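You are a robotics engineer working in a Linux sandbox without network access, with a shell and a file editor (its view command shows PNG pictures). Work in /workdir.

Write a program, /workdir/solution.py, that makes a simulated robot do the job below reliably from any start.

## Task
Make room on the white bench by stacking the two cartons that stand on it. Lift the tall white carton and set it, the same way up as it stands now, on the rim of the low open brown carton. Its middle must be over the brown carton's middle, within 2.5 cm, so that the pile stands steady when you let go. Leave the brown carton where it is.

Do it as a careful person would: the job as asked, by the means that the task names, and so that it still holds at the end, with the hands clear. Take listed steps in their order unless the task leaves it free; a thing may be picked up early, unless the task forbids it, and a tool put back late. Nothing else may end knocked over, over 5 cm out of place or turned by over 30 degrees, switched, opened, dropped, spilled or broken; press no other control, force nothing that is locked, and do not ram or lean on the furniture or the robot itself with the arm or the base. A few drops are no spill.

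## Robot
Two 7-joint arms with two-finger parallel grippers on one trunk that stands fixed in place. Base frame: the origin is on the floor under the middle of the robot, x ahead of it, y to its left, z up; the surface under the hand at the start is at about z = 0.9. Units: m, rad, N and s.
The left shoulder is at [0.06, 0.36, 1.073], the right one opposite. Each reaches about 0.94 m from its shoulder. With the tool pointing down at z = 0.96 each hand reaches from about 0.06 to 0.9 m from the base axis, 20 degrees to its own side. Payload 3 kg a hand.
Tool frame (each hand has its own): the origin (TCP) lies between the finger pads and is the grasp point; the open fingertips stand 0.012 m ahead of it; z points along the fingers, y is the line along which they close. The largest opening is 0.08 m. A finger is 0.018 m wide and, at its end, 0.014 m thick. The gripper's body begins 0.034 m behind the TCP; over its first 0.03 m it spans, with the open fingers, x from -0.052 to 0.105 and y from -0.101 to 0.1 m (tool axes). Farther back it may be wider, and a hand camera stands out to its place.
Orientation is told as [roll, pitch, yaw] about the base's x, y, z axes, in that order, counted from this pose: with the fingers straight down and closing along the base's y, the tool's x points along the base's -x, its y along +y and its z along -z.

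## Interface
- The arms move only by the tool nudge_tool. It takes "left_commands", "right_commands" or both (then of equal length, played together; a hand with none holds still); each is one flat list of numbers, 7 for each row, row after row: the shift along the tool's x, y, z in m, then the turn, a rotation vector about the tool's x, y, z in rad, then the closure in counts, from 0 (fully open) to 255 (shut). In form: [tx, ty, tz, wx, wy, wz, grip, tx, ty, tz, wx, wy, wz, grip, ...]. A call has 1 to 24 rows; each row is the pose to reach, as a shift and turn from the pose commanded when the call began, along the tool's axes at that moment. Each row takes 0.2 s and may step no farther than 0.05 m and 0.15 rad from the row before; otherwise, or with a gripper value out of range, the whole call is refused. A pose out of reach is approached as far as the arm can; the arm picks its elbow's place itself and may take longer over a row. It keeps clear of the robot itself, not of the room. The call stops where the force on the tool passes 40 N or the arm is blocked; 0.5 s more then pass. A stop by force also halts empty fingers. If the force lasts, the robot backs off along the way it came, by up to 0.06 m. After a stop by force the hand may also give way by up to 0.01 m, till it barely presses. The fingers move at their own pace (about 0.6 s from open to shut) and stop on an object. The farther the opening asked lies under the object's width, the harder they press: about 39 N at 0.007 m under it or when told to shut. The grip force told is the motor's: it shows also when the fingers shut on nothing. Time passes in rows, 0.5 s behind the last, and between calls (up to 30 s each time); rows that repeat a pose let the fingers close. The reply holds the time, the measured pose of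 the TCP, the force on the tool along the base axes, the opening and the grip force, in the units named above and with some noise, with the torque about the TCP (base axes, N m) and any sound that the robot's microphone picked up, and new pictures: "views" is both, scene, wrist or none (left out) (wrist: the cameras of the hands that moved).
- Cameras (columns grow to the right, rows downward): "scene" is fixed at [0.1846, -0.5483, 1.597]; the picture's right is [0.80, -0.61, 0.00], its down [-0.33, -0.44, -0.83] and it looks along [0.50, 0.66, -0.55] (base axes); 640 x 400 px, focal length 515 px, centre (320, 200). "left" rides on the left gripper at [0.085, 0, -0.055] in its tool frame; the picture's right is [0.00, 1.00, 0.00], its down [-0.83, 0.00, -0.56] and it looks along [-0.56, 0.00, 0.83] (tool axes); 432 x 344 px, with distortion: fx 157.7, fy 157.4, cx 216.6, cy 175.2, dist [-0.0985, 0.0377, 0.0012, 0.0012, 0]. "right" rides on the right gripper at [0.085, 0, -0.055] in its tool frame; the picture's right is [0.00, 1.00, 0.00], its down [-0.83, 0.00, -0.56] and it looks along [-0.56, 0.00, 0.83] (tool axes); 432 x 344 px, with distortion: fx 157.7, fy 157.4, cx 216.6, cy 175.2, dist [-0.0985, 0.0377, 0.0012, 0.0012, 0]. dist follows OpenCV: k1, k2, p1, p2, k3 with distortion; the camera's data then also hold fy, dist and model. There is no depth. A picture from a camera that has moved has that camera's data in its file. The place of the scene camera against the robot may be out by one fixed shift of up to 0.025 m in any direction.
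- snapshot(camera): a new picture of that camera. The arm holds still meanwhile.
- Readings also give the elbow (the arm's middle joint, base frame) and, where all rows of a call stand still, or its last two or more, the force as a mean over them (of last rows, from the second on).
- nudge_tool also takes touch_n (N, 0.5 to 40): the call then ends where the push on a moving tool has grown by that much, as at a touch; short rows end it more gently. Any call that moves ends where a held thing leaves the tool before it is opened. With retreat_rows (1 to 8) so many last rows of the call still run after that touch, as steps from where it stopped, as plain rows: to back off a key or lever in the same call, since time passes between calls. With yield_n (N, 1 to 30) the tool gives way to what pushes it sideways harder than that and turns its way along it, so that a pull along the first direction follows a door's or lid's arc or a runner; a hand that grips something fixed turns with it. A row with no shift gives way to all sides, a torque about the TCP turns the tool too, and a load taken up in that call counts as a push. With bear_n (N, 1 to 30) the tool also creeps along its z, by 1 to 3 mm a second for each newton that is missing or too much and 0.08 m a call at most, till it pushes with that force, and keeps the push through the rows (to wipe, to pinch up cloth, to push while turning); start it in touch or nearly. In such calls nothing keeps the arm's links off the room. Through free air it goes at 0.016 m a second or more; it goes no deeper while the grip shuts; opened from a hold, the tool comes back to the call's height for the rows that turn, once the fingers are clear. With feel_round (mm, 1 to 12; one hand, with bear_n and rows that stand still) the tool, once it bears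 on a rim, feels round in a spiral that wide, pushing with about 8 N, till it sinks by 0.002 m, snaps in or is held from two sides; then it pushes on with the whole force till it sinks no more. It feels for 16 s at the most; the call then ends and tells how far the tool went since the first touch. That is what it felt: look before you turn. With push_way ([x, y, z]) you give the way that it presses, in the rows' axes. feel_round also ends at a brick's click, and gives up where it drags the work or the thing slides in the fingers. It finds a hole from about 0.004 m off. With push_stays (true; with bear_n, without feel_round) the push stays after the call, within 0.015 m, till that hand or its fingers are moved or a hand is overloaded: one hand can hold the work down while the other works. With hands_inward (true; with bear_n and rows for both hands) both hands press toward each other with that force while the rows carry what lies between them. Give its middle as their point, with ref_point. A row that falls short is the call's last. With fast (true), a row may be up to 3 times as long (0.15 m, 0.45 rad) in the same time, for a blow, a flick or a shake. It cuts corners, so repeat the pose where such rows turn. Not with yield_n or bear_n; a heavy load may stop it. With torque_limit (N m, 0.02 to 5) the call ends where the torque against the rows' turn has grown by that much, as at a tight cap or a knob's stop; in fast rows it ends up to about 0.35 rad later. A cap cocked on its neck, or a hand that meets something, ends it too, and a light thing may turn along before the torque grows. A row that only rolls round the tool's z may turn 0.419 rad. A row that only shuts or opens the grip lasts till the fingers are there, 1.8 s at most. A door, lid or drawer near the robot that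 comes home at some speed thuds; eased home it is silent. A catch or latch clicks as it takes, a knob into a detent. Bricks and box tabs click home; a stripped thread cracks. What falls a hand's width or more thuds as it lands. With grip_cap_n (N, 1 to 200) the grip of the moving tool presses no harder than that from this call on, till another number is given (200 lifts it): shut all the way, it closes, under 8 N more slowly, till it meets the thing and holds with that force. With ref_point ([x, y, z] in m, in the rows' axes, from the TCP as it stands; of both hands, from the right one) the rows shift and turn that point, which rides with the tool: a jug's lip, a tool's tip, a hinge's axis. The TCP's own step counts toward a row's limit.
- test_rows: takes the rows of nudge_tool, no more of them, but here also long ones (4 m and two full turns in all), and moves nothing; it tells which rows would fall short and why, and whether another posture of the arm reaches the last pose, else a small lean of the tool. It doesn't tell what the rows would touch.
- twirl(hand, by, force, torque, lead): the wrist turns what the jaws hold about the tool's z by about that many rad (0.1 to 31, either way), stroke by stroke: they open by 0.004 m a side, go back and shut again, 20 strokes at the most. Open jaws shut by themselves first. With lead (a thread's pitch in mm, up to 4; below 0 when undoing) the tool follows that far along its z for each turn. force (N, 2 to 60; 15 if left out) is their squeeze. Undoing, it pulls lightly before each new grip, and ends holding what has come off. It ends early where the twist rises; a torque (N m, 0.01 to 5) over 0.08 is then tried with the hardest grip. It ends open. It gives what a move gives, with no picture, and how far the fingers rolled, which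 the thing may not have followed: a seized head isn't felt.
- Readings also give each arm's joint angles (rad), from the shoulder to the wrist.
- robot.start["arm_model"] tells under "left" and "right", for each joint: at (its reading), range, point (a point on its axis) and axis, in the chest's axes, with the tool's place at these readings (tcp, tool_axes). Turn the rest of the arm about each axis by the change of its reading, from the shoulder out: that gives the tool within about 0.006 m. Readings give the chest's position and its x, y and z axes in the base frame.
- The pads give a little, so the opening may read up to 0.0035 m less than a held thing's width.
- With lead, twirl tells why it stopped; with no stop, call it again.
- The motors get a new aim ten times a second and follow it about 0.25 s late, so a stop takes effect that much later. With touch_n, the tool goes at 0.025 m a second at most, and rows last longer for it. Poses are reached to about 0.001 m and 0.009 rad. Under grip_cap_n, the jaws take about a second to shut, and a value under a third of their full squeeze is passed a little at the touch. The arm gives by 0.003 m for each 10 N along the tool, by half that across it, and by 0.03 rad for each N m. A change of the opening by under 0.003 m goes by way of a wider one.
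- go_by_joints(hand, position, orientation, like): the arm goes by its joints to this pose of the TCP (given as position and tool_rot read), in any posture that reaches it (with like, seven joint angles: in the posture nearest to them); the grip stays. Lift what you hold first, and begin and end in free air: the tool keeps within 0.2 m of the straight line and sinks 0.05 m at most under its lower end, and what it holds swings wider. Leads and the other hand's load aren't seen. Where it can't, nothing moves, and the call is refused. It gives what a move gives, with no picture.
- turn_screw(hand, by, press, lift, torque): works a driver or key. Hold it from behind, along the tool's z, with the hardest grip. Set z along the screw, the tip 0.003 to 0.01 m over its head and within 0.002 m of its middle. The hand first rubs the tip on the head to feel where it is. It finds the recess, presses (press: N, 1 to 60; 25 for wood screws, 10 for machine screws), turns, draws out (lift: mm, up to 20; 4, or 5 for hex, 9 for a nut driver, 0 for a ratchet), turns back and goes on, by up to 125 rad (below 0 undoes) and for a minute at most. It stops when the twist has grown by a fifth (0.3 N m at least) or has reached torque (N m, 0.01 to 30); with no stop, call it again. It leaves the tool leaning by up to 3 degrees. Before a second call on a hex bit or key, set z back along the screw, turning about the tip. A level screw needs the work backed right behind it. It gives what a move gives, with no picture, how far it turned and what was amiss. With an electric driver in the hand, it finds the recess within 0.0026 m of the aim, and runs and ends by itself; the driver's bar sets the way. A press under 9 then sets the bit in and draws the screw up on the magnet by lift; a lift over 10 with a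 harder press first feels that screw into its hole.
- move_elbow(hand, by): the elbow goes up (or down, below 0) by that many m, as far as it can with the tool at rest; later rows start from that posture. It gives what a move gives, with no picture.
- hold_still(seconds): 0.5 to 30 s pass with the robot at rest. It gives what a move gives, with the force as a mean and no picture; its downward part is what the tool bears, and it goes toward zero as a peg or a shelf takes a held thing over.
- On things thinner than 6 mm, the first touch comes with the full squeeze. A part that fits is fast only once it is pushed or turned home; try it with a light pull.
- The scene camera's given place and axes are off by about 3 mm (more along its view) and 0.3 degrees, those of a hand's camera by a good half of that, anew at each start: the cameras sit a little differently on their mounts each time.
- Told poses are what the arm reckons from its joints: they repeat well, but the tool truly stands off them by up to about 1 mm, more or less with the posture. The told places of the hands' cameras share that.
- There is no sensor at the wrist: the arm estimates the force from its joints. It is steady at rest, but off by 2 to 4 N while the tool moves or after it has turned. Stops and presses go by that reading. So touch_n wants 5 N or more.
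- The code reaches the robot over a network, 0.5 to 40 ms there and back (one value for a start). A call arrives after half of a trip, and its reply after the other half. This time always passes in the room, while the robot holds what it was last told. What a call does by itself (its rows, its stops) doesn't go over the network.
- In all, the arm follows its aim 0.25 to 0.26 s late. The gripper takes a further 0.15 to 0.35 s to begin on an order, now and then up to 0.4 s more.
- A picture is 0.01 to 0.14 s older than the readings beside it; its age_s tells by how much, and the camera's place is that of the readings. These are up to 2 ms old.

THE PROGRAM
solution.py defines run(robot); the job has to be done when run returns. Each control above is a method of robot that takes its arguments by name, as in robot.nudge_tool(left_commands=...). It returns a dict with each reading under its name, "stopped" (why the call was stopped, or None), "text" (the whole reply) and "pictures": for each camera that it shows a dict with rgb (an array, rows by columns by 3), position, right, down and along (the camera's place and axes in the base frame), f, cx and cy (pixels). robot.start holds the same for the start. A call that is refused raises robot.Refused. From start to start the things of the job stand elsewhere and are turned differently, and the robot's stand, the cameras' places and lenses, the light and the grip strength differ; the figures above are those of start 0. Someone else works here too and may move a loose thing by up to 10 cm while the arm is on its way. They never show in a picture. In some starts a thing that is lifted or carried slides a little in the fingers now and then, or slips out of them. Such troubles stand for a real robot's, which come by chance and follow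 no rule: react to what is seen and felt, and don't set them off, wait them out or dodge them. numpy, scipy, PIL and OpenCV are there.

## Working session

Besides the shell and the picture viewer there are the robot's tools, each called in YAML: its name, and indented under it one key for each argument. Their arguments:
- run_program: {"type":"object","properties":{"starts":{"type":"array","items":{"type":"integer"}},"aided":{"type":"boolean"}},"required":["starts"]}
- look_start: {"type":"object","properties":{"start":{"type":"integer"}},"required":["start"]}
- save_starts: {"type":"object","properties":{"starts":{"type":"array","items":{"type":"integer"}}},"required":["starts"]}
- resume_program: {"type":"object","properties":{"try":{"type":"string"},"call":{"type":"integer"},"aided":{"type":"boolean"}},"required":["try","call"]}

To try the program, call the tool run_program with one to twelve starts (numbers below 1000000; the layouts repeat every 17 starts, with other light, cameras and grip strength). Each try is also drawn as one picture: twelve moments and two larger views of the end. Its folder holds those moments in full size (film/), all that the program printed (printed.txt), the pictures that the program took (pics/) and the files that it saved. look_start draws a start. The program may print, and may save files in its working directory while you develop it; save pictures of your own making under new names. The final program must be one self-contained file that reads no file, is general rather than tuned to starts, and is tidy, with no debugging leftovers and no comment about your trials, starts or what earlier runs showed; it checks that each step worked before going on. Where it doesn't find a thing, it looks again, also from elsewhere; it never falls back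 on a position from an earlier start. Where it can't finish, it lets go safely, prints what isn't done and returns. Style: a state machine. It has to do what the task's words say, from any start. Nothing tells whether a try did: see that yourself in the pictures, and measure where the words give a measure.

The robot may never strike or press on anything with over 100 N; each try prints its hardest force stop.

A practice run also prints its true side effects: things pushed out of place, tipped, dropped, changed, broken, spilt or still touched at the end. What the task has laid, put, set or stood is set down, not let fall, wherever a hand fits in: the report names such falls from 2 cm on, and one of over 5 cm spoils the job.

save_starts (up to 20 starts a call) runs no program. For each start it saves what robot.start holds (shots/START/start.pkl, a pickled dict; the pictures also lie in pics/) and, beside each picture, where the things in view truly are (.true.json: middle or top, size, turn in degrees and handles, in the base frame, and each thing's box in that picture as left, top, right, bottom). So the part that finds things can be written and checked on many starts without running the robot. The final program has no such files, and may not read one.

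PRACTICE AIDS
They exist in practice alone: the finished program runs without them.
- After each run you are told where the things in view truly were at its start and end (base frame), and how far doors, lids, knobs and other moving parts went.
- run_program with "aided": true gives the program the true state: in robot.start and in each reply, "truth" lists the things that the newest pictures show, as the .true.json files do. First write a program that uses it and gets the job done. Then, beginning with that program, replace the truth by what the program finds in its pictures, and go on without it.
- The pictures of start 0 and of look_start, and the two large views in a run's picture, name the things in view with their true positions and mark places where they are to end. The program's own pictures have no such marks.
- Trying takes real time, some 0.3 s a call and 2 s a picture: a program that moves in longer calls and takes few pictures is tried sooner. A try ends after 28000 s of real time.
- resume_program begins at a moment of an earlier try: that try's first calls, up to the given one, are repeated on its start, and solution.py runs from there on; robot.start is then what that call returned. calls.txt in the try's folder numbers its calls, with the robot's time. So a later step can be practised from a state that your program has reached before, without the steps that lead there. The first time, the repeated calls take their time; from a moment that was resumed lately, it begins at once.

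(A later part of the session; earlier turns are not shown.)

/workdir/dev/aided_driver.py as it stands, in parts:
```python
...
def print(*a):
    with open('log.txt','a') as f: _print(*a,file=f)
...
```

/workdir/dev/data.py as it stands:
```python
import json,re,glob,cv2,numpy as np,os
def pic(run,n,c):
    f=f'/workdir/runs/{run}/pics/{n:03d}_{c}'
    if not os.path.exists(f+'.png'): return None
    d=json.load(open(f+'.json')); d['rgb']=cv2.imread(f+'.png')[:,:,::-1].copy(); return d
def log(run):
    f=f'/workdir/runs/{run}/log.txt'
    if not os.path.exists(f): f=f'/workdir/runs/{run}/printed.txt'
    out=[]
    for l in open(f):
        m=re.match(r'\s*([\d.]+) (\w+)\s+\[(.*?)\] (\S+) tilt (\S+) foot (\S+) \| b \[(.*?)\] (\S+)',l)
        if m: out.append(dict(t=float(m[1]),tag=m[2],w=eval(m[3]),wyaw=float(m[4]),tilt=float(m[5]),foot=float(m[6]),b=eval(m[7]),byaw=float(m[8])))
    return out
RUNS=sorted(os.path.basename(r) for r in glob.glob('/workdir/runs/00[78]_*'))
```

```bash
cd /workdir; cat src/40_job.py dev/harness.py; cat dev/lib.py
```

```text
# ------------------------------------------------------------------- the job

def lookout(x, y, z, yaw=0):
    """Mirrored poses of the two hands, fingers down."""
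    return {hand: pose([x, side * y, z], turn(UP, -side * np.radians(yaw)) @ TOOL_DOWN)
            for hand, side in zip(HANDS, (1, -1))}


LOOKOUTS = [lookout(0.42, 0.26, 1.38), lookout(0.36, 0.34, 1.42, 25), lookout(0.52, 0.2, 1.42),
            lookout(0.33, 0.17, 1.36)]
CENTRED = 0.016             # what is accepted of the 0.025 allowed, leaving the rest to the cameras' error
MAX_STEPS = 120


class Job:
    """The state machine.  Each state is a method that returns the next, or None at the end."""

    def __init__(self, robot):
        self.arms = Arms(robot)
        self.eyes = Eyes(robot, self.arms)
        self.reach = self.arms.reach
        self.white = self.brown = self.posts = self.plan = None
        self.origin, self.bites, self.waypoints = None, {}, []
        self.regrips = 0
        self.unfinished = "the white carton is not on the brown one"

    def run(self):
        state = self.survey
        for _ in range(MAX_STEPS):
            state = state()
            if state is None:
                return

    # -- knowledge

    @property
    def goal(self):
        return self.brown[:3, 3] + RIM_H * UP

    def offset(self):
        return np.linalg.norm((transform(self.white, [0, 0, HEIGHT / 2]) - self.goal)[:2])

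    def see_white(self, freedom=LEVEL):
        """Follow the white carton from where it should be.  Returns whether it was there."""
        seen = self.eyes.follow(WHITE, self.white, placed(BROWN.solids, self.brown), freedom)
        if seen.edges < 0.5:
            return False
        self.white = seen.frame
        return True

    def see_brown(self):
        """Check on the brown carton, as far as it is in view.  Returns whether it has moved."""
        others = placed(WHITE.solids, self.white)
        here = seen = self.eyes.follow(BROWN, self.brown, others)
        if here.votes > 25 and here.merit < 1.5:
            elsewhere = self.eyes.search(BROWN, [BENCH_Z], others)
            if elsewhere.merit > 2 * here.merit:
                seen = elsewhere
        moved = seen.merit > 1.5 and seen.doubt[:2].max() < 0.0015 and difference(seen.frame, self.brown)[0] > 0.009
        if moved:
            self.brown = seen.frame
        return moved

    # -- states

    def survey(self):
        """Find both cartons from above."""
        for tools in LOOKOUTS:
            self.arms.go(tools)
            self.eyes.look()
            white = self.eyes.search(WHITE, [BENCH_Z], [])
            brown = self.eyes.search(BROWN, [BENCH_Z], placed(WHITE.solids, white.frame))
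            if self.posts is None:
                self.posts = find_posts([self.eyes.views[h] for h in HANDS])
            if white.merit > 2 and brown.merit > 1:
                self.white, self.brown = white.frame, brown.frame
                self.eyes.calibrate(self.white, self.brown)
                return self.choose
        return self.give_up("the cartons were not found")

    def choose(self):
        """Pick grips and a route, have the robot check them, and go above the carton."""
        arms = self.arms
        for plan in ranked_plans(self.reach, self.white, self.brown, self.posts)[:25]:
            above = {h: gate(self.reach, h, arms.told[h], self.white, g) for h, g in plan.grips.items()}
            if any(tool is None for tool in above.values()):
                continue
            route = subdivided(plan.route.poses(self.white, self.goal), 2)
            if arms.can_follow({h: self.reach.free_path(h, arms.told[h], above[h], 5) + [self.white @ g.hover]
                                + [p @ g.hold for p in route] + [route[-1] @ g.hover]
                                for h, g in plan.grips.items()}):
                self.plan = plan
                return self.withdraw if arms.go(above) else self.approach
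        return self.give_up("no way was found to reach the white carton and the brown one")

    def approach(self):
        """Close in by stages, looking before each."""
        for stage, options in (("hover", {"stride": 0.03}), ("ready", {"stride": 0.01, "touch_n": 12})):
            before = self.white
            self.eyes.look()
            if not self.see_white() or difference(before, self.white)[0] > 0.02 or self.see_brown():
                return self.withdraw
            self.eyes.calibrate(self.white, self.brown)
            if self.arms.go(self.plan.tools(self.white, stage), **options):
                return self.withdraw
        return self.grip

    def grip(self):
        arms, grips = self.arms, self.plan.grips
        arms.set_fingers({h: SHUT for h in HANDS})
        if self.empty_hands():
            return self.release
        for hand, grip in grips.items():
            if not grip.pinches:
                idle = arms.force(hand)
                arms.go({hand: self.white @ shifted(grip.hold, [0, BRACE_PRELOAD, 0])}, 0.005)
                if (idle - arms.force(hand)) @ self.white[:3, 1] < 5:
                    return self.release
        self.eyes.look()
        if not self.see_white() or self.see_brown():
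            return self.release
        self.origin, self.bites = self.white, self.depths()
        self.waypoints = stages(self.plan.route.poses(self.white, self.goal)[:-1])
        return self.carry

    def empty_hands(self):
        return [h for h, g in self.plan.grips.items() if g.pinches and self.arms.width(h) < WALL / 2]

    def depths(self):
        """How high each hand is on the carton."""
        return {h: (np.linalg.inv(self.white) @ self.arms.measured(h))[2, 3] for h in HANDS}

    def move_carton(self, target, stride=0.02, **options):
        """Take the carton from where it was last seen to the target, and look where it is then."""
        hand = next(h for h, g in self.plan.grips.items() if g.pinches)
        in_hand = np.linalg.inv(self.arms.measured(hand)) @ self.white
        trouble = self.arms.carry(HANDS, self.white, target, stride, **options)
        self.white = self.arms.measured(hand) @ in_hand
        self.eyes.look()
        return trouble, self.see_white(FREE)

    def carry(self):
        """One stage of the route."""
        trouble, seen = self.move_carton(self.waypoints.pop(0))
        if trouble or self.empty_hands() or not seen:
            return self.rescue
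        self.see_brown()
        return self.carry if self.waypoints else self.lower

    def lower(self):
        """Set the carton on the rim."""
        target = standing(*self.goal, yaw_of(self.white))
        trouble, seen = self.move_carton(shifted(target, 0.012 * UP), 0.01)
        if trouble or self.empty_hands() or not seen:
            return self.rescue
        for _ in range(3):
            trouble, seen = self.move_carton(shifted(target, -0.005 * UP), 0.004, touch_n=6)
            if self.white[2, 3] < target[2, 3] + 0.005 and tilt_of(self.white) < np.radians(2):
                break
        return self.release

    def release(self):
        arms = self.arms
        for hand, grip in self.plan.grips.items():
            if not grip.pinches:
                arms.go({hand: shifted(arms.told[hand], -0.022 * self.white[:3, 1])}, 0.005)
        arms.set_fingers({h: OPEN for h, g in self.plan.grips.items() if g.pinches})
        return self.withdraw

    def withdraw(self):
        arms = self.arms
        arms.go(self.plan.tools(self.white, "hover"), 0.02)
        self.eyes.look()
        self.see_white(FREE)
        self.see_brown()
        above = {h: gate(self.reach, h, LOOKOUTS[0][h], self.white, g) for h, g in self.plan.grips.items()}
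        arms.go({h: arms.told[h] if tool is None else tool for h, tool in above.items()})
        arms.closure = {h: OPEN for h in HANDS}
        return self.inspect if self.white[2, 3] > BENCH_Z + RIM_H / 2 else self.survey

    def inspect(self):
        self.arms.go(LOOKOUTS[0])
        self.eyes.look()
        self.see_white(FREE)
        self.see_brown()
        if self.offset() < CENTRED:
            self.unfinished = None
            return None
        return self.choose

    def rescue(self):
        for _ in range(2):
            self.arms.rest(1.0)
            self.eyes.look()
            self.see_white(FREE)
        return self.give_up("the carton slipped")

    def give_up(self, reason):
        self.unfinished += ": " + reason


BRACE_PRELOAD = 0.012


def stages(poses, longest=0.09):
    """The poses after the first, with more between them so that no stage is long."""
    out = []
    for a, b in zip(poses, poses[1:]):
        distance, angle = difference(a, b)
        out += subdivided([a, b], int(np.ceil(max(distance / longest, angle / 0.4, 0.1))))[1:]
    return out


def run(robot):
    job = Job(robot)
    job.run()
    print(f"Not done: {job.unfinished}." if job.unfinished else "The white carton stands on the brown one.")


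# ---- dev harness
import pickle as _pk, time as _time
def _log(*a):
    with open('log.txt','a') as f: print(*a,file=f)
def _f(T):
    if T is None: return '-'
    r=Rotation.from_matrix(turn(UP,-yaw_of(T))@T[:3,:3]).as_rotvec()
    c=transform(T,[0,0,.109])
    return '(%.3f %.3f z%.3f y%.1f t%.1f,%.1f)'%(c[0],c[1],T[2,3],np.degrees(yaw_of(T)),*np.degrees(r[:2]))
def _desc(p):
    def g(x):
        for w,(c,a,b) in enumerate(WAYS_TO_HOLD):
            if any(x is y for y in a): return 'way%d L%d'%(w,[x is y for y in a].index(True))
            if any(x is y for y in b): return 'R%d'%[x is y for y in b].index(True)
    return '%s %s %s'%(g(p.grips['left']),g(p.grips['right']),p.route)
class _Rec:
    def __init__(s,robot): s._r=robot; s.start=robot.start; s.Refused=robot.Refused; s.n=0; s.known={}; s.rec=[]; s.last=robot.start
    def __getattr__(s,name):
        def call(**k):
            r=getattr(s._r,name)(**k); s.n+=1
            s.known.update({t['name']:t for t in r.get('truth',[])})
            s.rec.append((s.n,name,k,{a:b for a,b in r.items() if a!='pictures'}))
            _pk.dump(s.rec,open('rec.pkl','wb'))
            if name=='test_rows': _log('   #%d test'%s.n,r['text'][:150].replace('\n',' '))
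            elif name!='snapshot':
                snd=[v for a,v in r.items() if 'sound' in a or 'heard' in a]
                _log('   #%d t%.1f %s'%(s.n,r['clock'],name[:5]),*['%s %.1f'%(np.round(r[h+'_wrist_force']).astype(int).tolist(),r[h+'_grip_width']*1000) for h in HANDS],(r['stopped'] or '')[:110],*snd)
            elif k['camera']=='scene' and s.known:
                w,b=s.known.get('narrow parts carton'),s.known.get('small carton')
                if w and b: _log('   #%d TRUE'%s.n,w['centre'],w['yaw'],'tilt',w['tilt'],'foot',w['foot_top_z'][0],'| b',b['centre'][:2],b['yaw'])
            return r
        return call
def _wrap(cls,name,show):
    f=getattr(cls,name)
    def g(s,*a,**k):
        r=f(s,*a,**k); show(s,r,a,k); return r
    g.__name__=name; setattr(cls,name,g)
_depth=[0]
def _sight(tag):
    def show(s,r,a,k):
        if _depth[0]==0: _log('     %s %s %s e%.2f c%.2f n%d m%.1f d%.1f v%d'%(tag,a[0].colour,_f(r.frame),r.edges,r.colours,r.votes,r.merit,r.doubt[:2].max()*1000,len(s.trusted())))
    return show
_wrap(Eyes,'follow',_sight('follow'))
for _n in ('search','hunt'):
  if hasattr(Eyes,_n):
    def _mk(_s,_n):
        def _search(s,*a,**k):
            _depth[0]+=1; r=_s(s,*a,**k); _depth[0]-=1; _sight(_n)(s,r,a,k); return r
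        return _search
    setattr(Eyes,_n,_mk(getattr(Eyes,_n),_n))
_wrap(Eyes,'calibrate',lambda s,r,a,k:_log('     shift',(SHIFTS[s.evidence.argmax()]*1000).round(),round(s.evidence.max())))
for _n in STATES if 'STATES' in globals() else ('survey','choose','approach','grip','carry','lower','release','withdraw','inspect','rescue'):
    _wrap(Job,_n,(lambda n:lambda s,r,a,k:_log('%s -> %s'%(n,getattr(r,'__name__',r)),_desc(s.plan) if n=='choose' and s.plan else '',
        {h:round((d-s.bites[h])*1000) for h,d in s.depths().items()} if n=='carry' and s.bites else ''))(_n))
_run=run
def run(robot):
    t=_time.time(); _run(_Rec(robot)); _log('real time %.0f'%(_time.time()-t))
import sys,time,pickle; sys.path.insert(0,'/workdir/dev')
import glob as _g
for _f in sorted(_g.glob('/workdir/src/*.py')): exec(compile(open(_f).read(),_f,'exec'))
import data,common
REACH=Reach(common.start(0))
CAM=pose([.085,0,-.055],np.array([[0,1,0],[-.8269,0,-.5623],[-.5623,0,.8269]]).T)
def tool_of(p): return pose(p['position'],np.array([p['right'],p['down'],p['along']]).T)@np.linalg.inv(CAM)
def views_of(pics,widths={'left':.08,'right':.08}):
    tools={h:tool_of(pics[h]) for h in HANDS}
    elbows={h:REACH.balls(h,tools[h])[0][0] for h in HANDS}
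    return {c:View(p,robot_solids(REACH,tools,widths,elbows,c)) for c,p in pics.items()}
def run_views(run,n,**k): return views_of({c:data.pic(run,n,c) for c in ('scene','left','right')},**k)
def true_frames(L): return standing(*L['w'][:2],L['foot'],np.radians(L['wyaw'])),standing(*L['b'],.9,np.radians(L['byaw']))@pose([0,-.004,0])
def err(f,t,sym=False):
    d=np.linalg.inv(t)@f; a=np.degrees(yaw_of(d))
    if sym: a=(a+90)%180-90
    return '(%5.1f %5.1f %5.1f %6.1f°)'%(*(d[:3,3]*1000),a)
def draw(view,items,k=1,col=((0,0,255),(255,0,0),(0,200,0))):
    im=cv2.resize(np.ascontiguousarray(view.picture['rgb'][:,:,::-1]),None,fx=k,fy=k,interpolation=cv2.INTER_CUBIC)
    solids=[s for sh,f in items for s in placed(sh.solids,f)]
    for (sh,f),c in zip(items,col):
        P=transform(f,sh.points); P=P[view.sees(P,solids)]
        for u in view.project(P)[0]: cv2.circle(im,tuple(int(round(v)) for v in (u+.5)*k-.5),1,c,-1)
    return im
def row(ims,h=344): return np.hstack([cv2.resize(i,(int(round(i.shape[1]*h/i.shape[0])),h),interpolation=cv2.INTER_AREA) for i in ims])
def seq(r):
    ns=sorted(int(f[-13:-10]) for f in _g.glob(f'/workdir/runs/{r}/pics/*_scene.png'))
    L=[l for l in data.log(r) if l['tag'] in('above','hover','ready','carry','out')]
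    return list(zip(ns[-len(L):],L))
def desc(p):
    def g(x):
        for w,(c,a,b) in enumerate(WAYS_TO_HOLD):
            if any(x is y for y in a): return 'way%d L%d'%(w,[x is y for y in a].index(True))
            if any(x is y for y in b): return 'R%d'%[x is y for y in b].index(True)
    return '%s %s turn %d draw %.2f'%(g(p.grips['left']),g(p.grips['right']),round(np.degrees(p.route.turn)),p.route.draw)
def rec_views(run,n,shift=(0,0,-.013)):
    """views of the look whose first snapshot is call n (or the first look after it)"""
    rec=pickle.load(open(f'/workdir/runs/{run}/rec.pkl','rb'))
    while rec[n-1][1]!='snapshot': n+=1
    rd=[r for k,nm,a,r in rec[:n] if 'left_position' in r][-1]
    tools={h:pose(rd[h+'_position'],Rotation.from_euler('xyz',rd[h+'_tool_rot']).as_matrix()@TOOL_DOWN) for h in HANDS}
    st=(tools,{h:rd[h+'_grip_width'] for h in HANDS},{h:np.array(rd[h+'_elbow']) for h in HANDS})
    nums=sorted(int(f.split('/')[-1][:3]) for f in _g.glob(f'/workdir/runs/{run}/pics/*.png'))[3:]; k=sum(r[1]=='snapshot' for r in rec[:n-1])
    V={c:View(data.pic(run,nums[k+i],c),robot_solids(REACH,*st,c)) for i,c in enumerate((*HANDS,'scene'))}
    V['scene'].eye+=shift
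    return V,tools
def fs(T):
    r=Rotation.from_matrix(turn(UP,-yaw_of(T))@T[:3,:3]).as_rotvec(); c=transform(T,[0,0,.109])
    return '(%.3f %.3f %.3f low %.3f y%.1f t%.1f,%.1f)'%(*c,lowest(T),np.degrees(yaw_of(T)),*np.degrees(r[:2]))
```

```bash
cd /workdir; ls runs; ls runs/*start1 | head -30; cat runs/009_start1/log.txt; cat runs/009_start8/log.txt
```

```text
002_start4
003_start1
004_start1
005_start4
006_start1
007_start0
007_start2
007_start4
007_start5
008_start10
008_start14
008_start15
008_start28
008_start29
008_start3
008_start33
008_start6
008_start7
008_start9
009_start1
009_start13
009_start8
runs/003_start1:
calls.txt
film
film.png
pics
printed.txt
solution.py

runs/004_start1:
calls.txt
film
film.png
pics
printed.txt
solution.py

runs/006_start1:
calls.txt
film
film.png
pics
printed.txt
solution.py

runs/009_start1:
calls.txt
film
film.png
log.txt
pics
   #1 t2.0 nudge [1, -1, 0] 79.9 [2, 0, 0] 79.9 
     search white (0.476 -0.086 z0.900 y94.7 t-0.0,0.0) e0.70 c0.93 n234 m6.0 d0.4 v2
     search brown (0.655 0.177 z0.900 y168.2 t0.0,-0.0) e0.63 c0.99 n68 m3.1 d1.0 v2
     shift [  2.  -6. -14.] 125
survey -> choose  
   #5 test every row is in reach
   #6 t7.7 nudge [-1, 0, 1] 79.9 [0, 2, -2] 79.9 
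choose -> approach way0 L1 R1 Route(turn=np.float64(0.0), draw=0, cost=0.0) 
     follow white (0.476 -0.086 z0.900 y94.9 t-0.0,-0.0) e0.76 c0.99 n282 m8.3 d0.3 v3
     follow brown (0.656 0.177 z0.900 y168.1 t0.0,-0.0) e0.65 c1.00 n172 m5.3 d0.4 v3
     shift [  2.  -6. -14.] 125
   #10 t9.2 nudge [-2, 0, 1] 79.9 [0, 2, 0] 79.9 
     follow white (0.476 -0.086 z0.900 y94.7 t0.0,0.0) e0.76 c0.89 n237 m6.2 d0.4 v3
     follow brown (0.655 0.178 z0.900 y168.2 t0.0,-0.0) e0.65 c1.00 n176 m5.3 d0.4 v3
     shift [  2.  -6. -14.] 125
   #14 t12.6 nudge [-1, 1, -1] 79.9 [0, -2, 2] 79.9 
approach -> grip  
   #15 t14.7 nudge [-1, 1, 0] 2.9 [0, -2, 3] 2.9 
     follow white (0.476 -0.087 z0.900 y94.5 t0.0,0.0) e0.68 c1.00 n120 m4.8 d0.5 v3
     follow brown (0.655 0.178 z0.900 y168.3 t0.0,-0.0) e0.61 c0.98 n180 m4.6 d0.4 v3
grip -> carry  
   #19 t16.0 nudge [0, 0, -5] 2.9 [0, -1, -3] 2.9 
     follow white (0.477 -0.086 z0.919 y95.0 t-0.1,0.3) e0.79 c0.89 n146 m5.2 d0.5 v3
     follow brown (0.656 0.178 z0.900 y168.2 t0.0,-0.0) e0.61 c0.98 n184 m4.6 d0.4 v3
carry -> carry  {'left': 2, 'right': 0}
   #23 t17.5 nudge [-2, 0, -1] 0.0 [1, -2, -6] 9.1 
     follow white (0.476 -0.093 z0.964 y95.4 t-1.9,2.2) e0.44 c0.96 n137 m2.0 d0.7 v3
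carry -> rescue  {'left': 2, 'right': -1}
   #27 t19.2 hold_ [-1, 1, -2] 0.0 [0, -3, -6] 9.1 
     follow white (0.476 -0.092 z0.964 y95.4 t-2.0,1.9) e0.45 c0.95 n135 m2.1 d0.7 v3
   #31 t21.0 hold_ [0, 1, -2] 0.0 [1, -3, -6] 9.1 
     follow white (0.476 -0.092 z0.964 y95.4 t-2.1,1.5) e0.43 c0.95 n133 m1.9 d0.7 v3
rescue -> None  
real time 60
   #1 t1.5 nudge [0, -2, -2] 80.2 [2, -1, -2] 80.2 
     search white (0.599 -0.110 z0.900 y-1.0 t-0.0,0.0) e0.69 c1.00 n222 m6.5 d0.4 v2
     search brown (0.635 0.146 z0.900 y20.9 t0.0,0.0) e0.52 c0.99 n93 m2.6 d0.8 v2
     shift [ -4. -10. -20.] 125
survey -> choose  
   #5 test every row is in reach
   #6 t8.3 nudge [1, 0, 1] 80.2 [0, 3, 0] 80.2 
choose -> approach way2 L0 R0 Route(turn=np.float64(0.0), draw=0, cost=0.0) 
     follow white (0.598 -0.110 z0.900 y-0.2 t-0.0,-0.0) e0.66 c0.98 n305 m6.9 d0.3 v3
     follow brown (0.634 0.145 z0.900 y21.2 t-0.0,0.0) e0.67 c1.00 n155 m5.3 d0.4 v3
     shift [ -4. -10. -20.] 125
   #10 t11.3 nudge [1, 0, 0] 80.2 [0, 5, -3] 80.2 
     follow white (0.597 -0.112 z0.900 y-0.3 t-0.0,-0.0) e0.63 c0.98 n216 m5.4 d0.4 v3
     follow brown (0.634 0.146 z0.900 y21.4 t0.0,0.0) e0.63 c1.00 n158 m4.8 d0.4 v3
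     shift [ -4. -10. -20.] 125
   #14 t14.6 nudge [-1, 0, 2] 80.2 [0, -1, 1] 80.2 
approach -> grip  
   #15 t16.1 nudge [-1, 2, 2] 3.0 [0, -2, 0] 0.0 
   #16 t17.8 nudge [-2, 8, 2] 3.0 [0, -11, 1] 0.0 
     follow white (0.597 -0.109 z0.900 y-0.2 t-0.0,-0.0) e0.55 c0.99 n139 m3.5 d0.4 v3
     follow brown (0.635 0.146 z0.900 y21.2 t0.0,0.0) e0.68 c1.00 n131 m4.9 d0.4 v3
grip -> carry  
   #20 t18.9 nudge [-1, 10, -6] 3.0 [0, -12, 0] 0.0 
     follow white (0.598 -0.106 z0.920 y0.3 t-0.2,-0.6) e0.61 c0.98 n139 m4.1 d0.5 v3
     follow brown (0.635 0.146 z0.900 y21.1 t0.0,-0.0) e0.66 c1.00 n145 m4.9 d0.4 v3
carry -> carry  {'left': -3, 'right': -2}
   #24 t20.2 nudge [0, 10, -6] 3.0 [0, -12, 1] 0.0 
     follow white (0.598 -0.108 z0.973 y0.2 t-0.2,-0.3) e0.62 c0.98 n132 m4.2 d0.5 v3
     follow brown (0.634 0.146 z0.900 y21.3 t0.0,0.0) e0.66 c1.00 n170 m5.3 d0.3 v3
carry -> carry  {'left': -4, 'right': -2}
   #28 t21.6 nudge [0, 11, -6] 3.0 [1, -11, 0] 0.0 
     follow white (0.598 -0.108 z1.024 y-0.1 t0.5,0.0) e0.64 c0.99 n129 m4.3 d0.5 v3
     follow brown (0.634 0.146 z0.900 y21.4 t0.0,0.0) e0.67 c1.00 n164 m5.4 d0.4 v3
carry -> carry  {'left': -4, 'right': 0}
   #32 t23.3 nudge [0, 11, -5] 3.0 [0, -11, 1] 0.0 
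     follow white (0.608 -0.024 z1.025 y-0.3 t0.5,0.2) e0.64 c0.97 n127 m4.2 d0.5 v3
     follow brown (0.633 0.146 z0.900 y22.7 t0.0,-0.0) e0.57 c1.00 n111 m3.4 d0.4 v3
carry -> carry  {'left': -5, 'right': 2}
   #36 t25.1 nudge [-2, 9, -5] 3.0 [-1, -14, 1] 0.0 
     follow white (0.621 0.060 z1.026 y-0.5 t-0.9,0.6) e0.62 c1.00 n125 m4.1 d0.5 v3
     follow brown (0.635 0.144 z0.900 y19.5 t0.0,0.0) e0.57 c1.00 n62 m2.6 d0.6 v3
carry -> carry  {'left': -4, 'right': -1}
   #40 t26.8 nudge [-1, 10, -6] 3.0 [1, -11, 0] 0.0 
     follow white (0.635 0.148 z1.019 y0.5 t1.9,-0.7) e0.61 c0.99 n128 m4.0 d0.5 v3
     follow brown (0.630 0.148 z0.900 y20.7 t0.0,0.0) e0.68 c1.00 n21 m2.0 d1.7 v3
carry -> lower  {'left': -2, 'right': 9}
   #44 t28.3 nudge [-2, 9, -6] 3.0 [0, -11, 1] 0.0 
     follow white (0.635 0.146 z0.992 y0.3 t0.3,0.1) e0.66 c0.99 n126 m4.5 d0.5 v3
   #48 t30.2 nudge [-1, 3, 0] 3.0 [0, -6, 1] 0.0 stopped in row 5 (left hand): the force on the tool changed by as much as was asked; the commanded pose now li
     follow white (0.635 0.144 z0.981 y0.5 t-0.5,-1.0) e0.66 c0.99 n142 m4.8 d0.5 v3
lower -> release  
   #52 t31.9 nudge [0, 0, -1] 3.0 [1, 0, 2] 0.0 
   #53 t33.6 nudge [1, 2, -2] 79.8 [0, 0, 2] 0.0 
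release -> withdraw  
   #54 t34.9 nudge [0, 1, 1] 79.8 [-1, 0, 0] 0.0 
     follow white (0.634 0.141 z0.979 y-0.3 t0.1,-0.3) e0.70 c1.00 n196 m6.3 d0.4 v3
     follow brown (0.644 0.150 z0.900 y19.0 t0.0,0.0) e0.64 c1.00 n7 m1.0 d7.8 v3
   #58 t36.4 nudge [1, 0, 0] 79.8 [1, 0, 0] 0.0 
withdraw -> inspect  
   #59 t39.7 nudge [0, 1, 0] 79.8 [0, -6, 2] 79.4 
     follow white (0.636 0.139 z0.978 y-0.3 t-0.5,-0.1) e0.71 c1.00 n321 m8.3 d0.3 v3
     follow brown (0.636 0.147 z0.900 y22.3 t0.0,0.0) e0.32 c0.79 n14 m0.2 d5.2 v3
inspect -> None  
real time 111
```

```bash
cd /workdir; cat dev/t10.py; cat dev/data.py | head -60; ls start0/pics; python3 - <<'E'
import pickle
rec=pickle.load(open('runs/009_start8/rec.pkl','rb'))
for n,name,k,r in rec:
    if r.get('stopped'): print(n,name,r['text']); print(list(r.keys()))
E
```

```text
from lib import *
V,tools=rec_views('009_start1',27,(.002,-.006,-.014)); vs=list(V.values())
exp=standing(.477,-.086,.972,np.radians(95)); piv=(np.linalg.inv(exp)@tools['right'])[:3,3]
for nm,a in (('pivot',(exp,piv,[.015]*3,[.55,.55,.25])),('free',(shifted(exp,[0,0,-.04]),np.array([0,0,.1]),[.08,.08,.06],[.45,.45,.35]))):
    t0=time.time(); F=hunt(WHITE,*a,vs); t1=time.time()
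    S=[fit(WHITE,f,vs,[],FREE) for f in F]; print(nm,'%.1f %.1f'%(t1-t0,time.time()-t1))
    for s in S: print('  ',fs(s.frame),'e%.2f m%.1f'%(s.edges,s.merit))
best=max(S,key=lambda s:s.merit)
cv2.imwrite('pics/m1.png',row([draw(v,[(WHITE,best.frame)],2) for v in vs],450))
import json,re,glob,cv2,numpy as np,os
def pic(run,n,c):
    f=f'/workdir/runs/{run}/pics/{n:03d}_{c}'
    if not os.path.exists(f+'.png'): return None
    d=json.load(open(f+'.json')); d['rgb']=cv2.imread(f+'.png')[:,:,::-1].copy(); return d
def log(run):
    f=f'/workdir/runs/{run}/log.txt'
    if not os.path.exists(f): f=f'/workdir/runs/{run}/printed.txt'
    out=[]
    for l in open(f):
        m=re.match(r'\s*([\d.]+) (\w+)\s+\[(.*?)\] (\S+) tilt (\S+) foot (\S+) \| b \[(.*?)\] (\S+)',l)
        if m: out.append(dict(t=float(m[1]),tag=m[2],w=eval(m[3]),wyaw=float(m[4]),tilt=float(m[5]),foot=float(m[6]),b=eval(m[7]),byaw=float(m[8])))
    return out
RUNS=sorted(os.path.basename(r) for r in glob.glob('/workdir/runs/00[78]_*'))
000_left.json
000_left.png
000_right.json
000_right.png
000_scene.json
000_scene.png
48 nudge_tool clock: 30.2
left_position: [0.6349, 0.2665, 1.0809]
left_tool_rot: [-0.016, 0.004, -0.004]
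left_wrist_force: [-1.4, 2.8, 0.2]
left_moment: [0.03, 0.06, -0.05]
left_grip_width: 0.003
left_gripper_force: 27.7
left_joint angles: [0.031, 0.098, 0.131, 1.92, 0.003, 1.126, 0.155]
left_elbow: [0.1721, 0.346, 1.3799]
right_position: [0.6356, 0.0064, 1.1682]
right_tool_rot: [0.007, -0.541, 1.552]
right_wrist_force: [0.3, -5.7, 1.0]
right_moment: [0.09, 0.07, -0.01]
right_grip_width: 0.0
right_gripper_force: 17.1
right_joint angles: [0.492, 0.237, -0.04, 1.613, 0.555, 1.1, -1.309]
right_elbow: [0.1971, -0.29, 1.361]
left joints allow a turn about the tool's z of: [3.84, -1.92]
right joints allow a turn about the tool's z of: [3.316, -2.269]
chest position: [-0.0001, -0.0003, 1.0728]
chest axes: [[1.0, 0.0, 0.0001], [0.0, 1.0, 0.0001], [-0.0001, -0.0001, 1.0]]
stopped in row 5 (left hand): the force on the tool changed by as much as was asked; the commanded pose now lies on the row's line, as far along as the tool got
['stopped', 'text', 'clock', 'left_position', 'left_tool_rot', 'left_wrist_force', 'left_moment', 'left_grip_width', 'left_gripper_force', 'left_joint angles', 'left_elbow', 'right_position', 'right_tool_rot', 'right_wrist_force', 'right_moment', 'right_grip_width', 'right_gripper_force', 'right_joint angles', 'right_elbow', "left joints allow a turn about the tool's z of", "right joints allow a turn about the tool's z of", 'chest position', 'chest axes', 'stopped in row 5 (left hand)']
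```

View /workdir/start0/pics/000_scene.png

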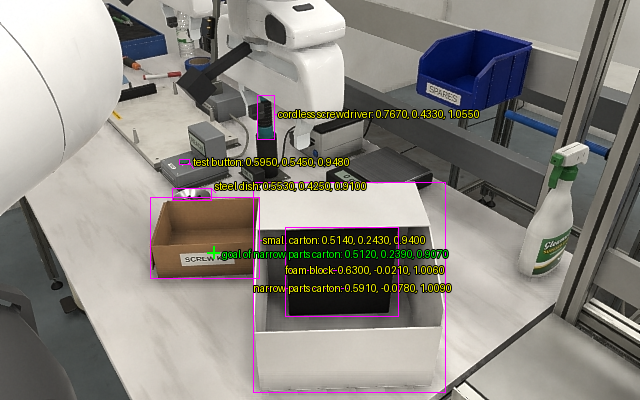

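```bash
cd /workdir; cat > solution.py <<'E'
import numpy as np
def run(robot):
    def show(tag,r):
        print(tag,r['left_position'],r['left_tool_rot'],'|',r['stopped'],'|',[l for l in r['text'].split('\n') if not l.startswith(('left','right','chest','clock'))])
    rows=[]
    for i in range(1,11): rows+=[-0.035*i,0,-0.01*i,0,0,0,0]
    print(robot.test_rows(left_commands=rows))
    show('far',robot.nudge_tool(left_commands=rows))
    show('zero',robot.nudge_tool(left_commands=[0,0,0,0,0,0,0]))
    show('back',robot.nudge_tool(left_commands=[0.04,0,0,0,0,0,0, 0.08,0,0,0,0,0,0]))
    show('back',robot.nudge_tool(left_commands=[0.04,0,0,0,0,0,0, 0.08,0,0,0,0,0,0]))
E
```

```text
(no output)
```

run_program:
  starts: [0]
  aided: true

```text
start 0: the program ran to its end; ended at 5 s after 5 calls; force stops 0; side effects: none; picture: runs/010_start0/film.png
truly, at the start (base frame, m): narrow parts carton middle [0.591, -0.078, 1.009], turned 145.0 degrees; small carton middle [0.514, 0.243, 0.94], turned -33.0 degrees; direction switch middle [0.744, 0.432, 1.133], turned to -12.0 degrees (shut -12.0, open 12.0); cordless screwdriver middle [0.767, 0.433, 1.055], turned -90.0 degrees; foam block middle [0.63, -0.021, 1.006], turned 145.0 degrees; test button middle [0.595, 0.545, 0.948], slid to -0.0 (shut 0.0, open 0.003); steel dish middle [0.553, 0.425, 0.91], turned -90.0 degrees
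truly, at the end (base frame, m): narrow parts carton middle [0.591, -0.078, 1.009], turned 145.0 degrees; small carton middle [0.514, 0.243, 0.94], turned -33.0 degrees; direction switch middle [0.744, 0.432, 1.133], turned to -12.0 degrees (shut -12.0, open 12.0); foam block middle [0.63, -0.021, 1.006], turned 145.0 degrees; cordless screwdriver middle [0.767, 0.433, 1.055], turned -90.0 degrees
truly, parts that move: direction switch turns from -12 (shut) to 12 (open) degrees: -12 at the start, -12 to -12 on the way, -12 at the end; test button slides from 0 (shut) to 3 (open) mm: -0 at the start, -0 to -0 on the way, -0 at the end
{'stopped': None, 'text': 'left hand would fall short: row 4, 5, 6, 7, 8, 9, 10 (row 4: the arm is stretched; short by 0.031 m and 0.0 rad; no clear posture reaches the last pose from here)', 'left hand would fall short': 'row 4, 5, 6, 7, 8, 9, 10 (row 4: the arm is stretched; short by 0.031 m and 0.0 rad; no clear posture reaches the last pose from here)', 'truth': [{'name': 'narrow parts carton', 'centre': [0.591, -0.078, 1.009], 'size': [0.265, 0.25, 0.218], 'yaw': 145.0, 'tilt': 0, 'foot_top_z': [0.9, 1.118]}, {'name': 'small carton', 'centre': [0.514, 0.243, 0.94], 'size': [0.217, 0.158, 0.08], 'yaw': -33.0, 'tilt': 0, 'foot_top_z': [0.9, 0.98]}, {'name': 'direction switch', 'centre': [0.744, 0.432, 1.133], 'moves': 'turns', 'axis': [0.0, -1.0, -0.01], 'pivot': [0.747, 0.432, 1.132], 'now': -12.0, 'shut_open': [-12.0, 12.0]}, {'name': 'cordless screwdriver', 'centre': [0.767, 0.433, 1.055], 'size': [0.038, 0.038, 0.195], 'yaw': -90.0, 'tilt': 1, 'foot_top_z': [0.956, 1.153], 'handles': [[0.767, 0.433, 1.077]]}, {'name': 'foam block', 'centre': [0.63, -0.021, 1.006], 'size': [0.18, 0.088, 0.206], 'yaw': 145.0, 'tilt': 0, 'foot_top_z':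 [0.903, 1.109]}, {'name': 'test button', 'centre': [0.595, 0.545, 0.948], 'moves': 'slides', 'axis': [0.0, 0.0, -1.0], 'now': -0.0, 'shut_open': [0.0, 0.003]}, {'name': 'steel dish', 'centre': [0.553, 0.425, 0.91], 'size': [0.088, 0.086, 0.019], 'yaw': -90.0, 'tilt': 0, 'foot_top_z': [0.9, 0.919]}], 'pictures': {}}
far [0.674, 0.3604, 1.3563] [0.0, 0.0, 0.0] | None | []
zero [0.6739, 0.3604, 1.3565] [0.0, 0.0, 0.0] | None | []
back [0.595, 0.3604, 1.3547] [0.0, 0.001, 0.0] | None | []
back [0.5138, 0.3606, 1.3557] [0.0, -0.002, 0.0] | None | []
```

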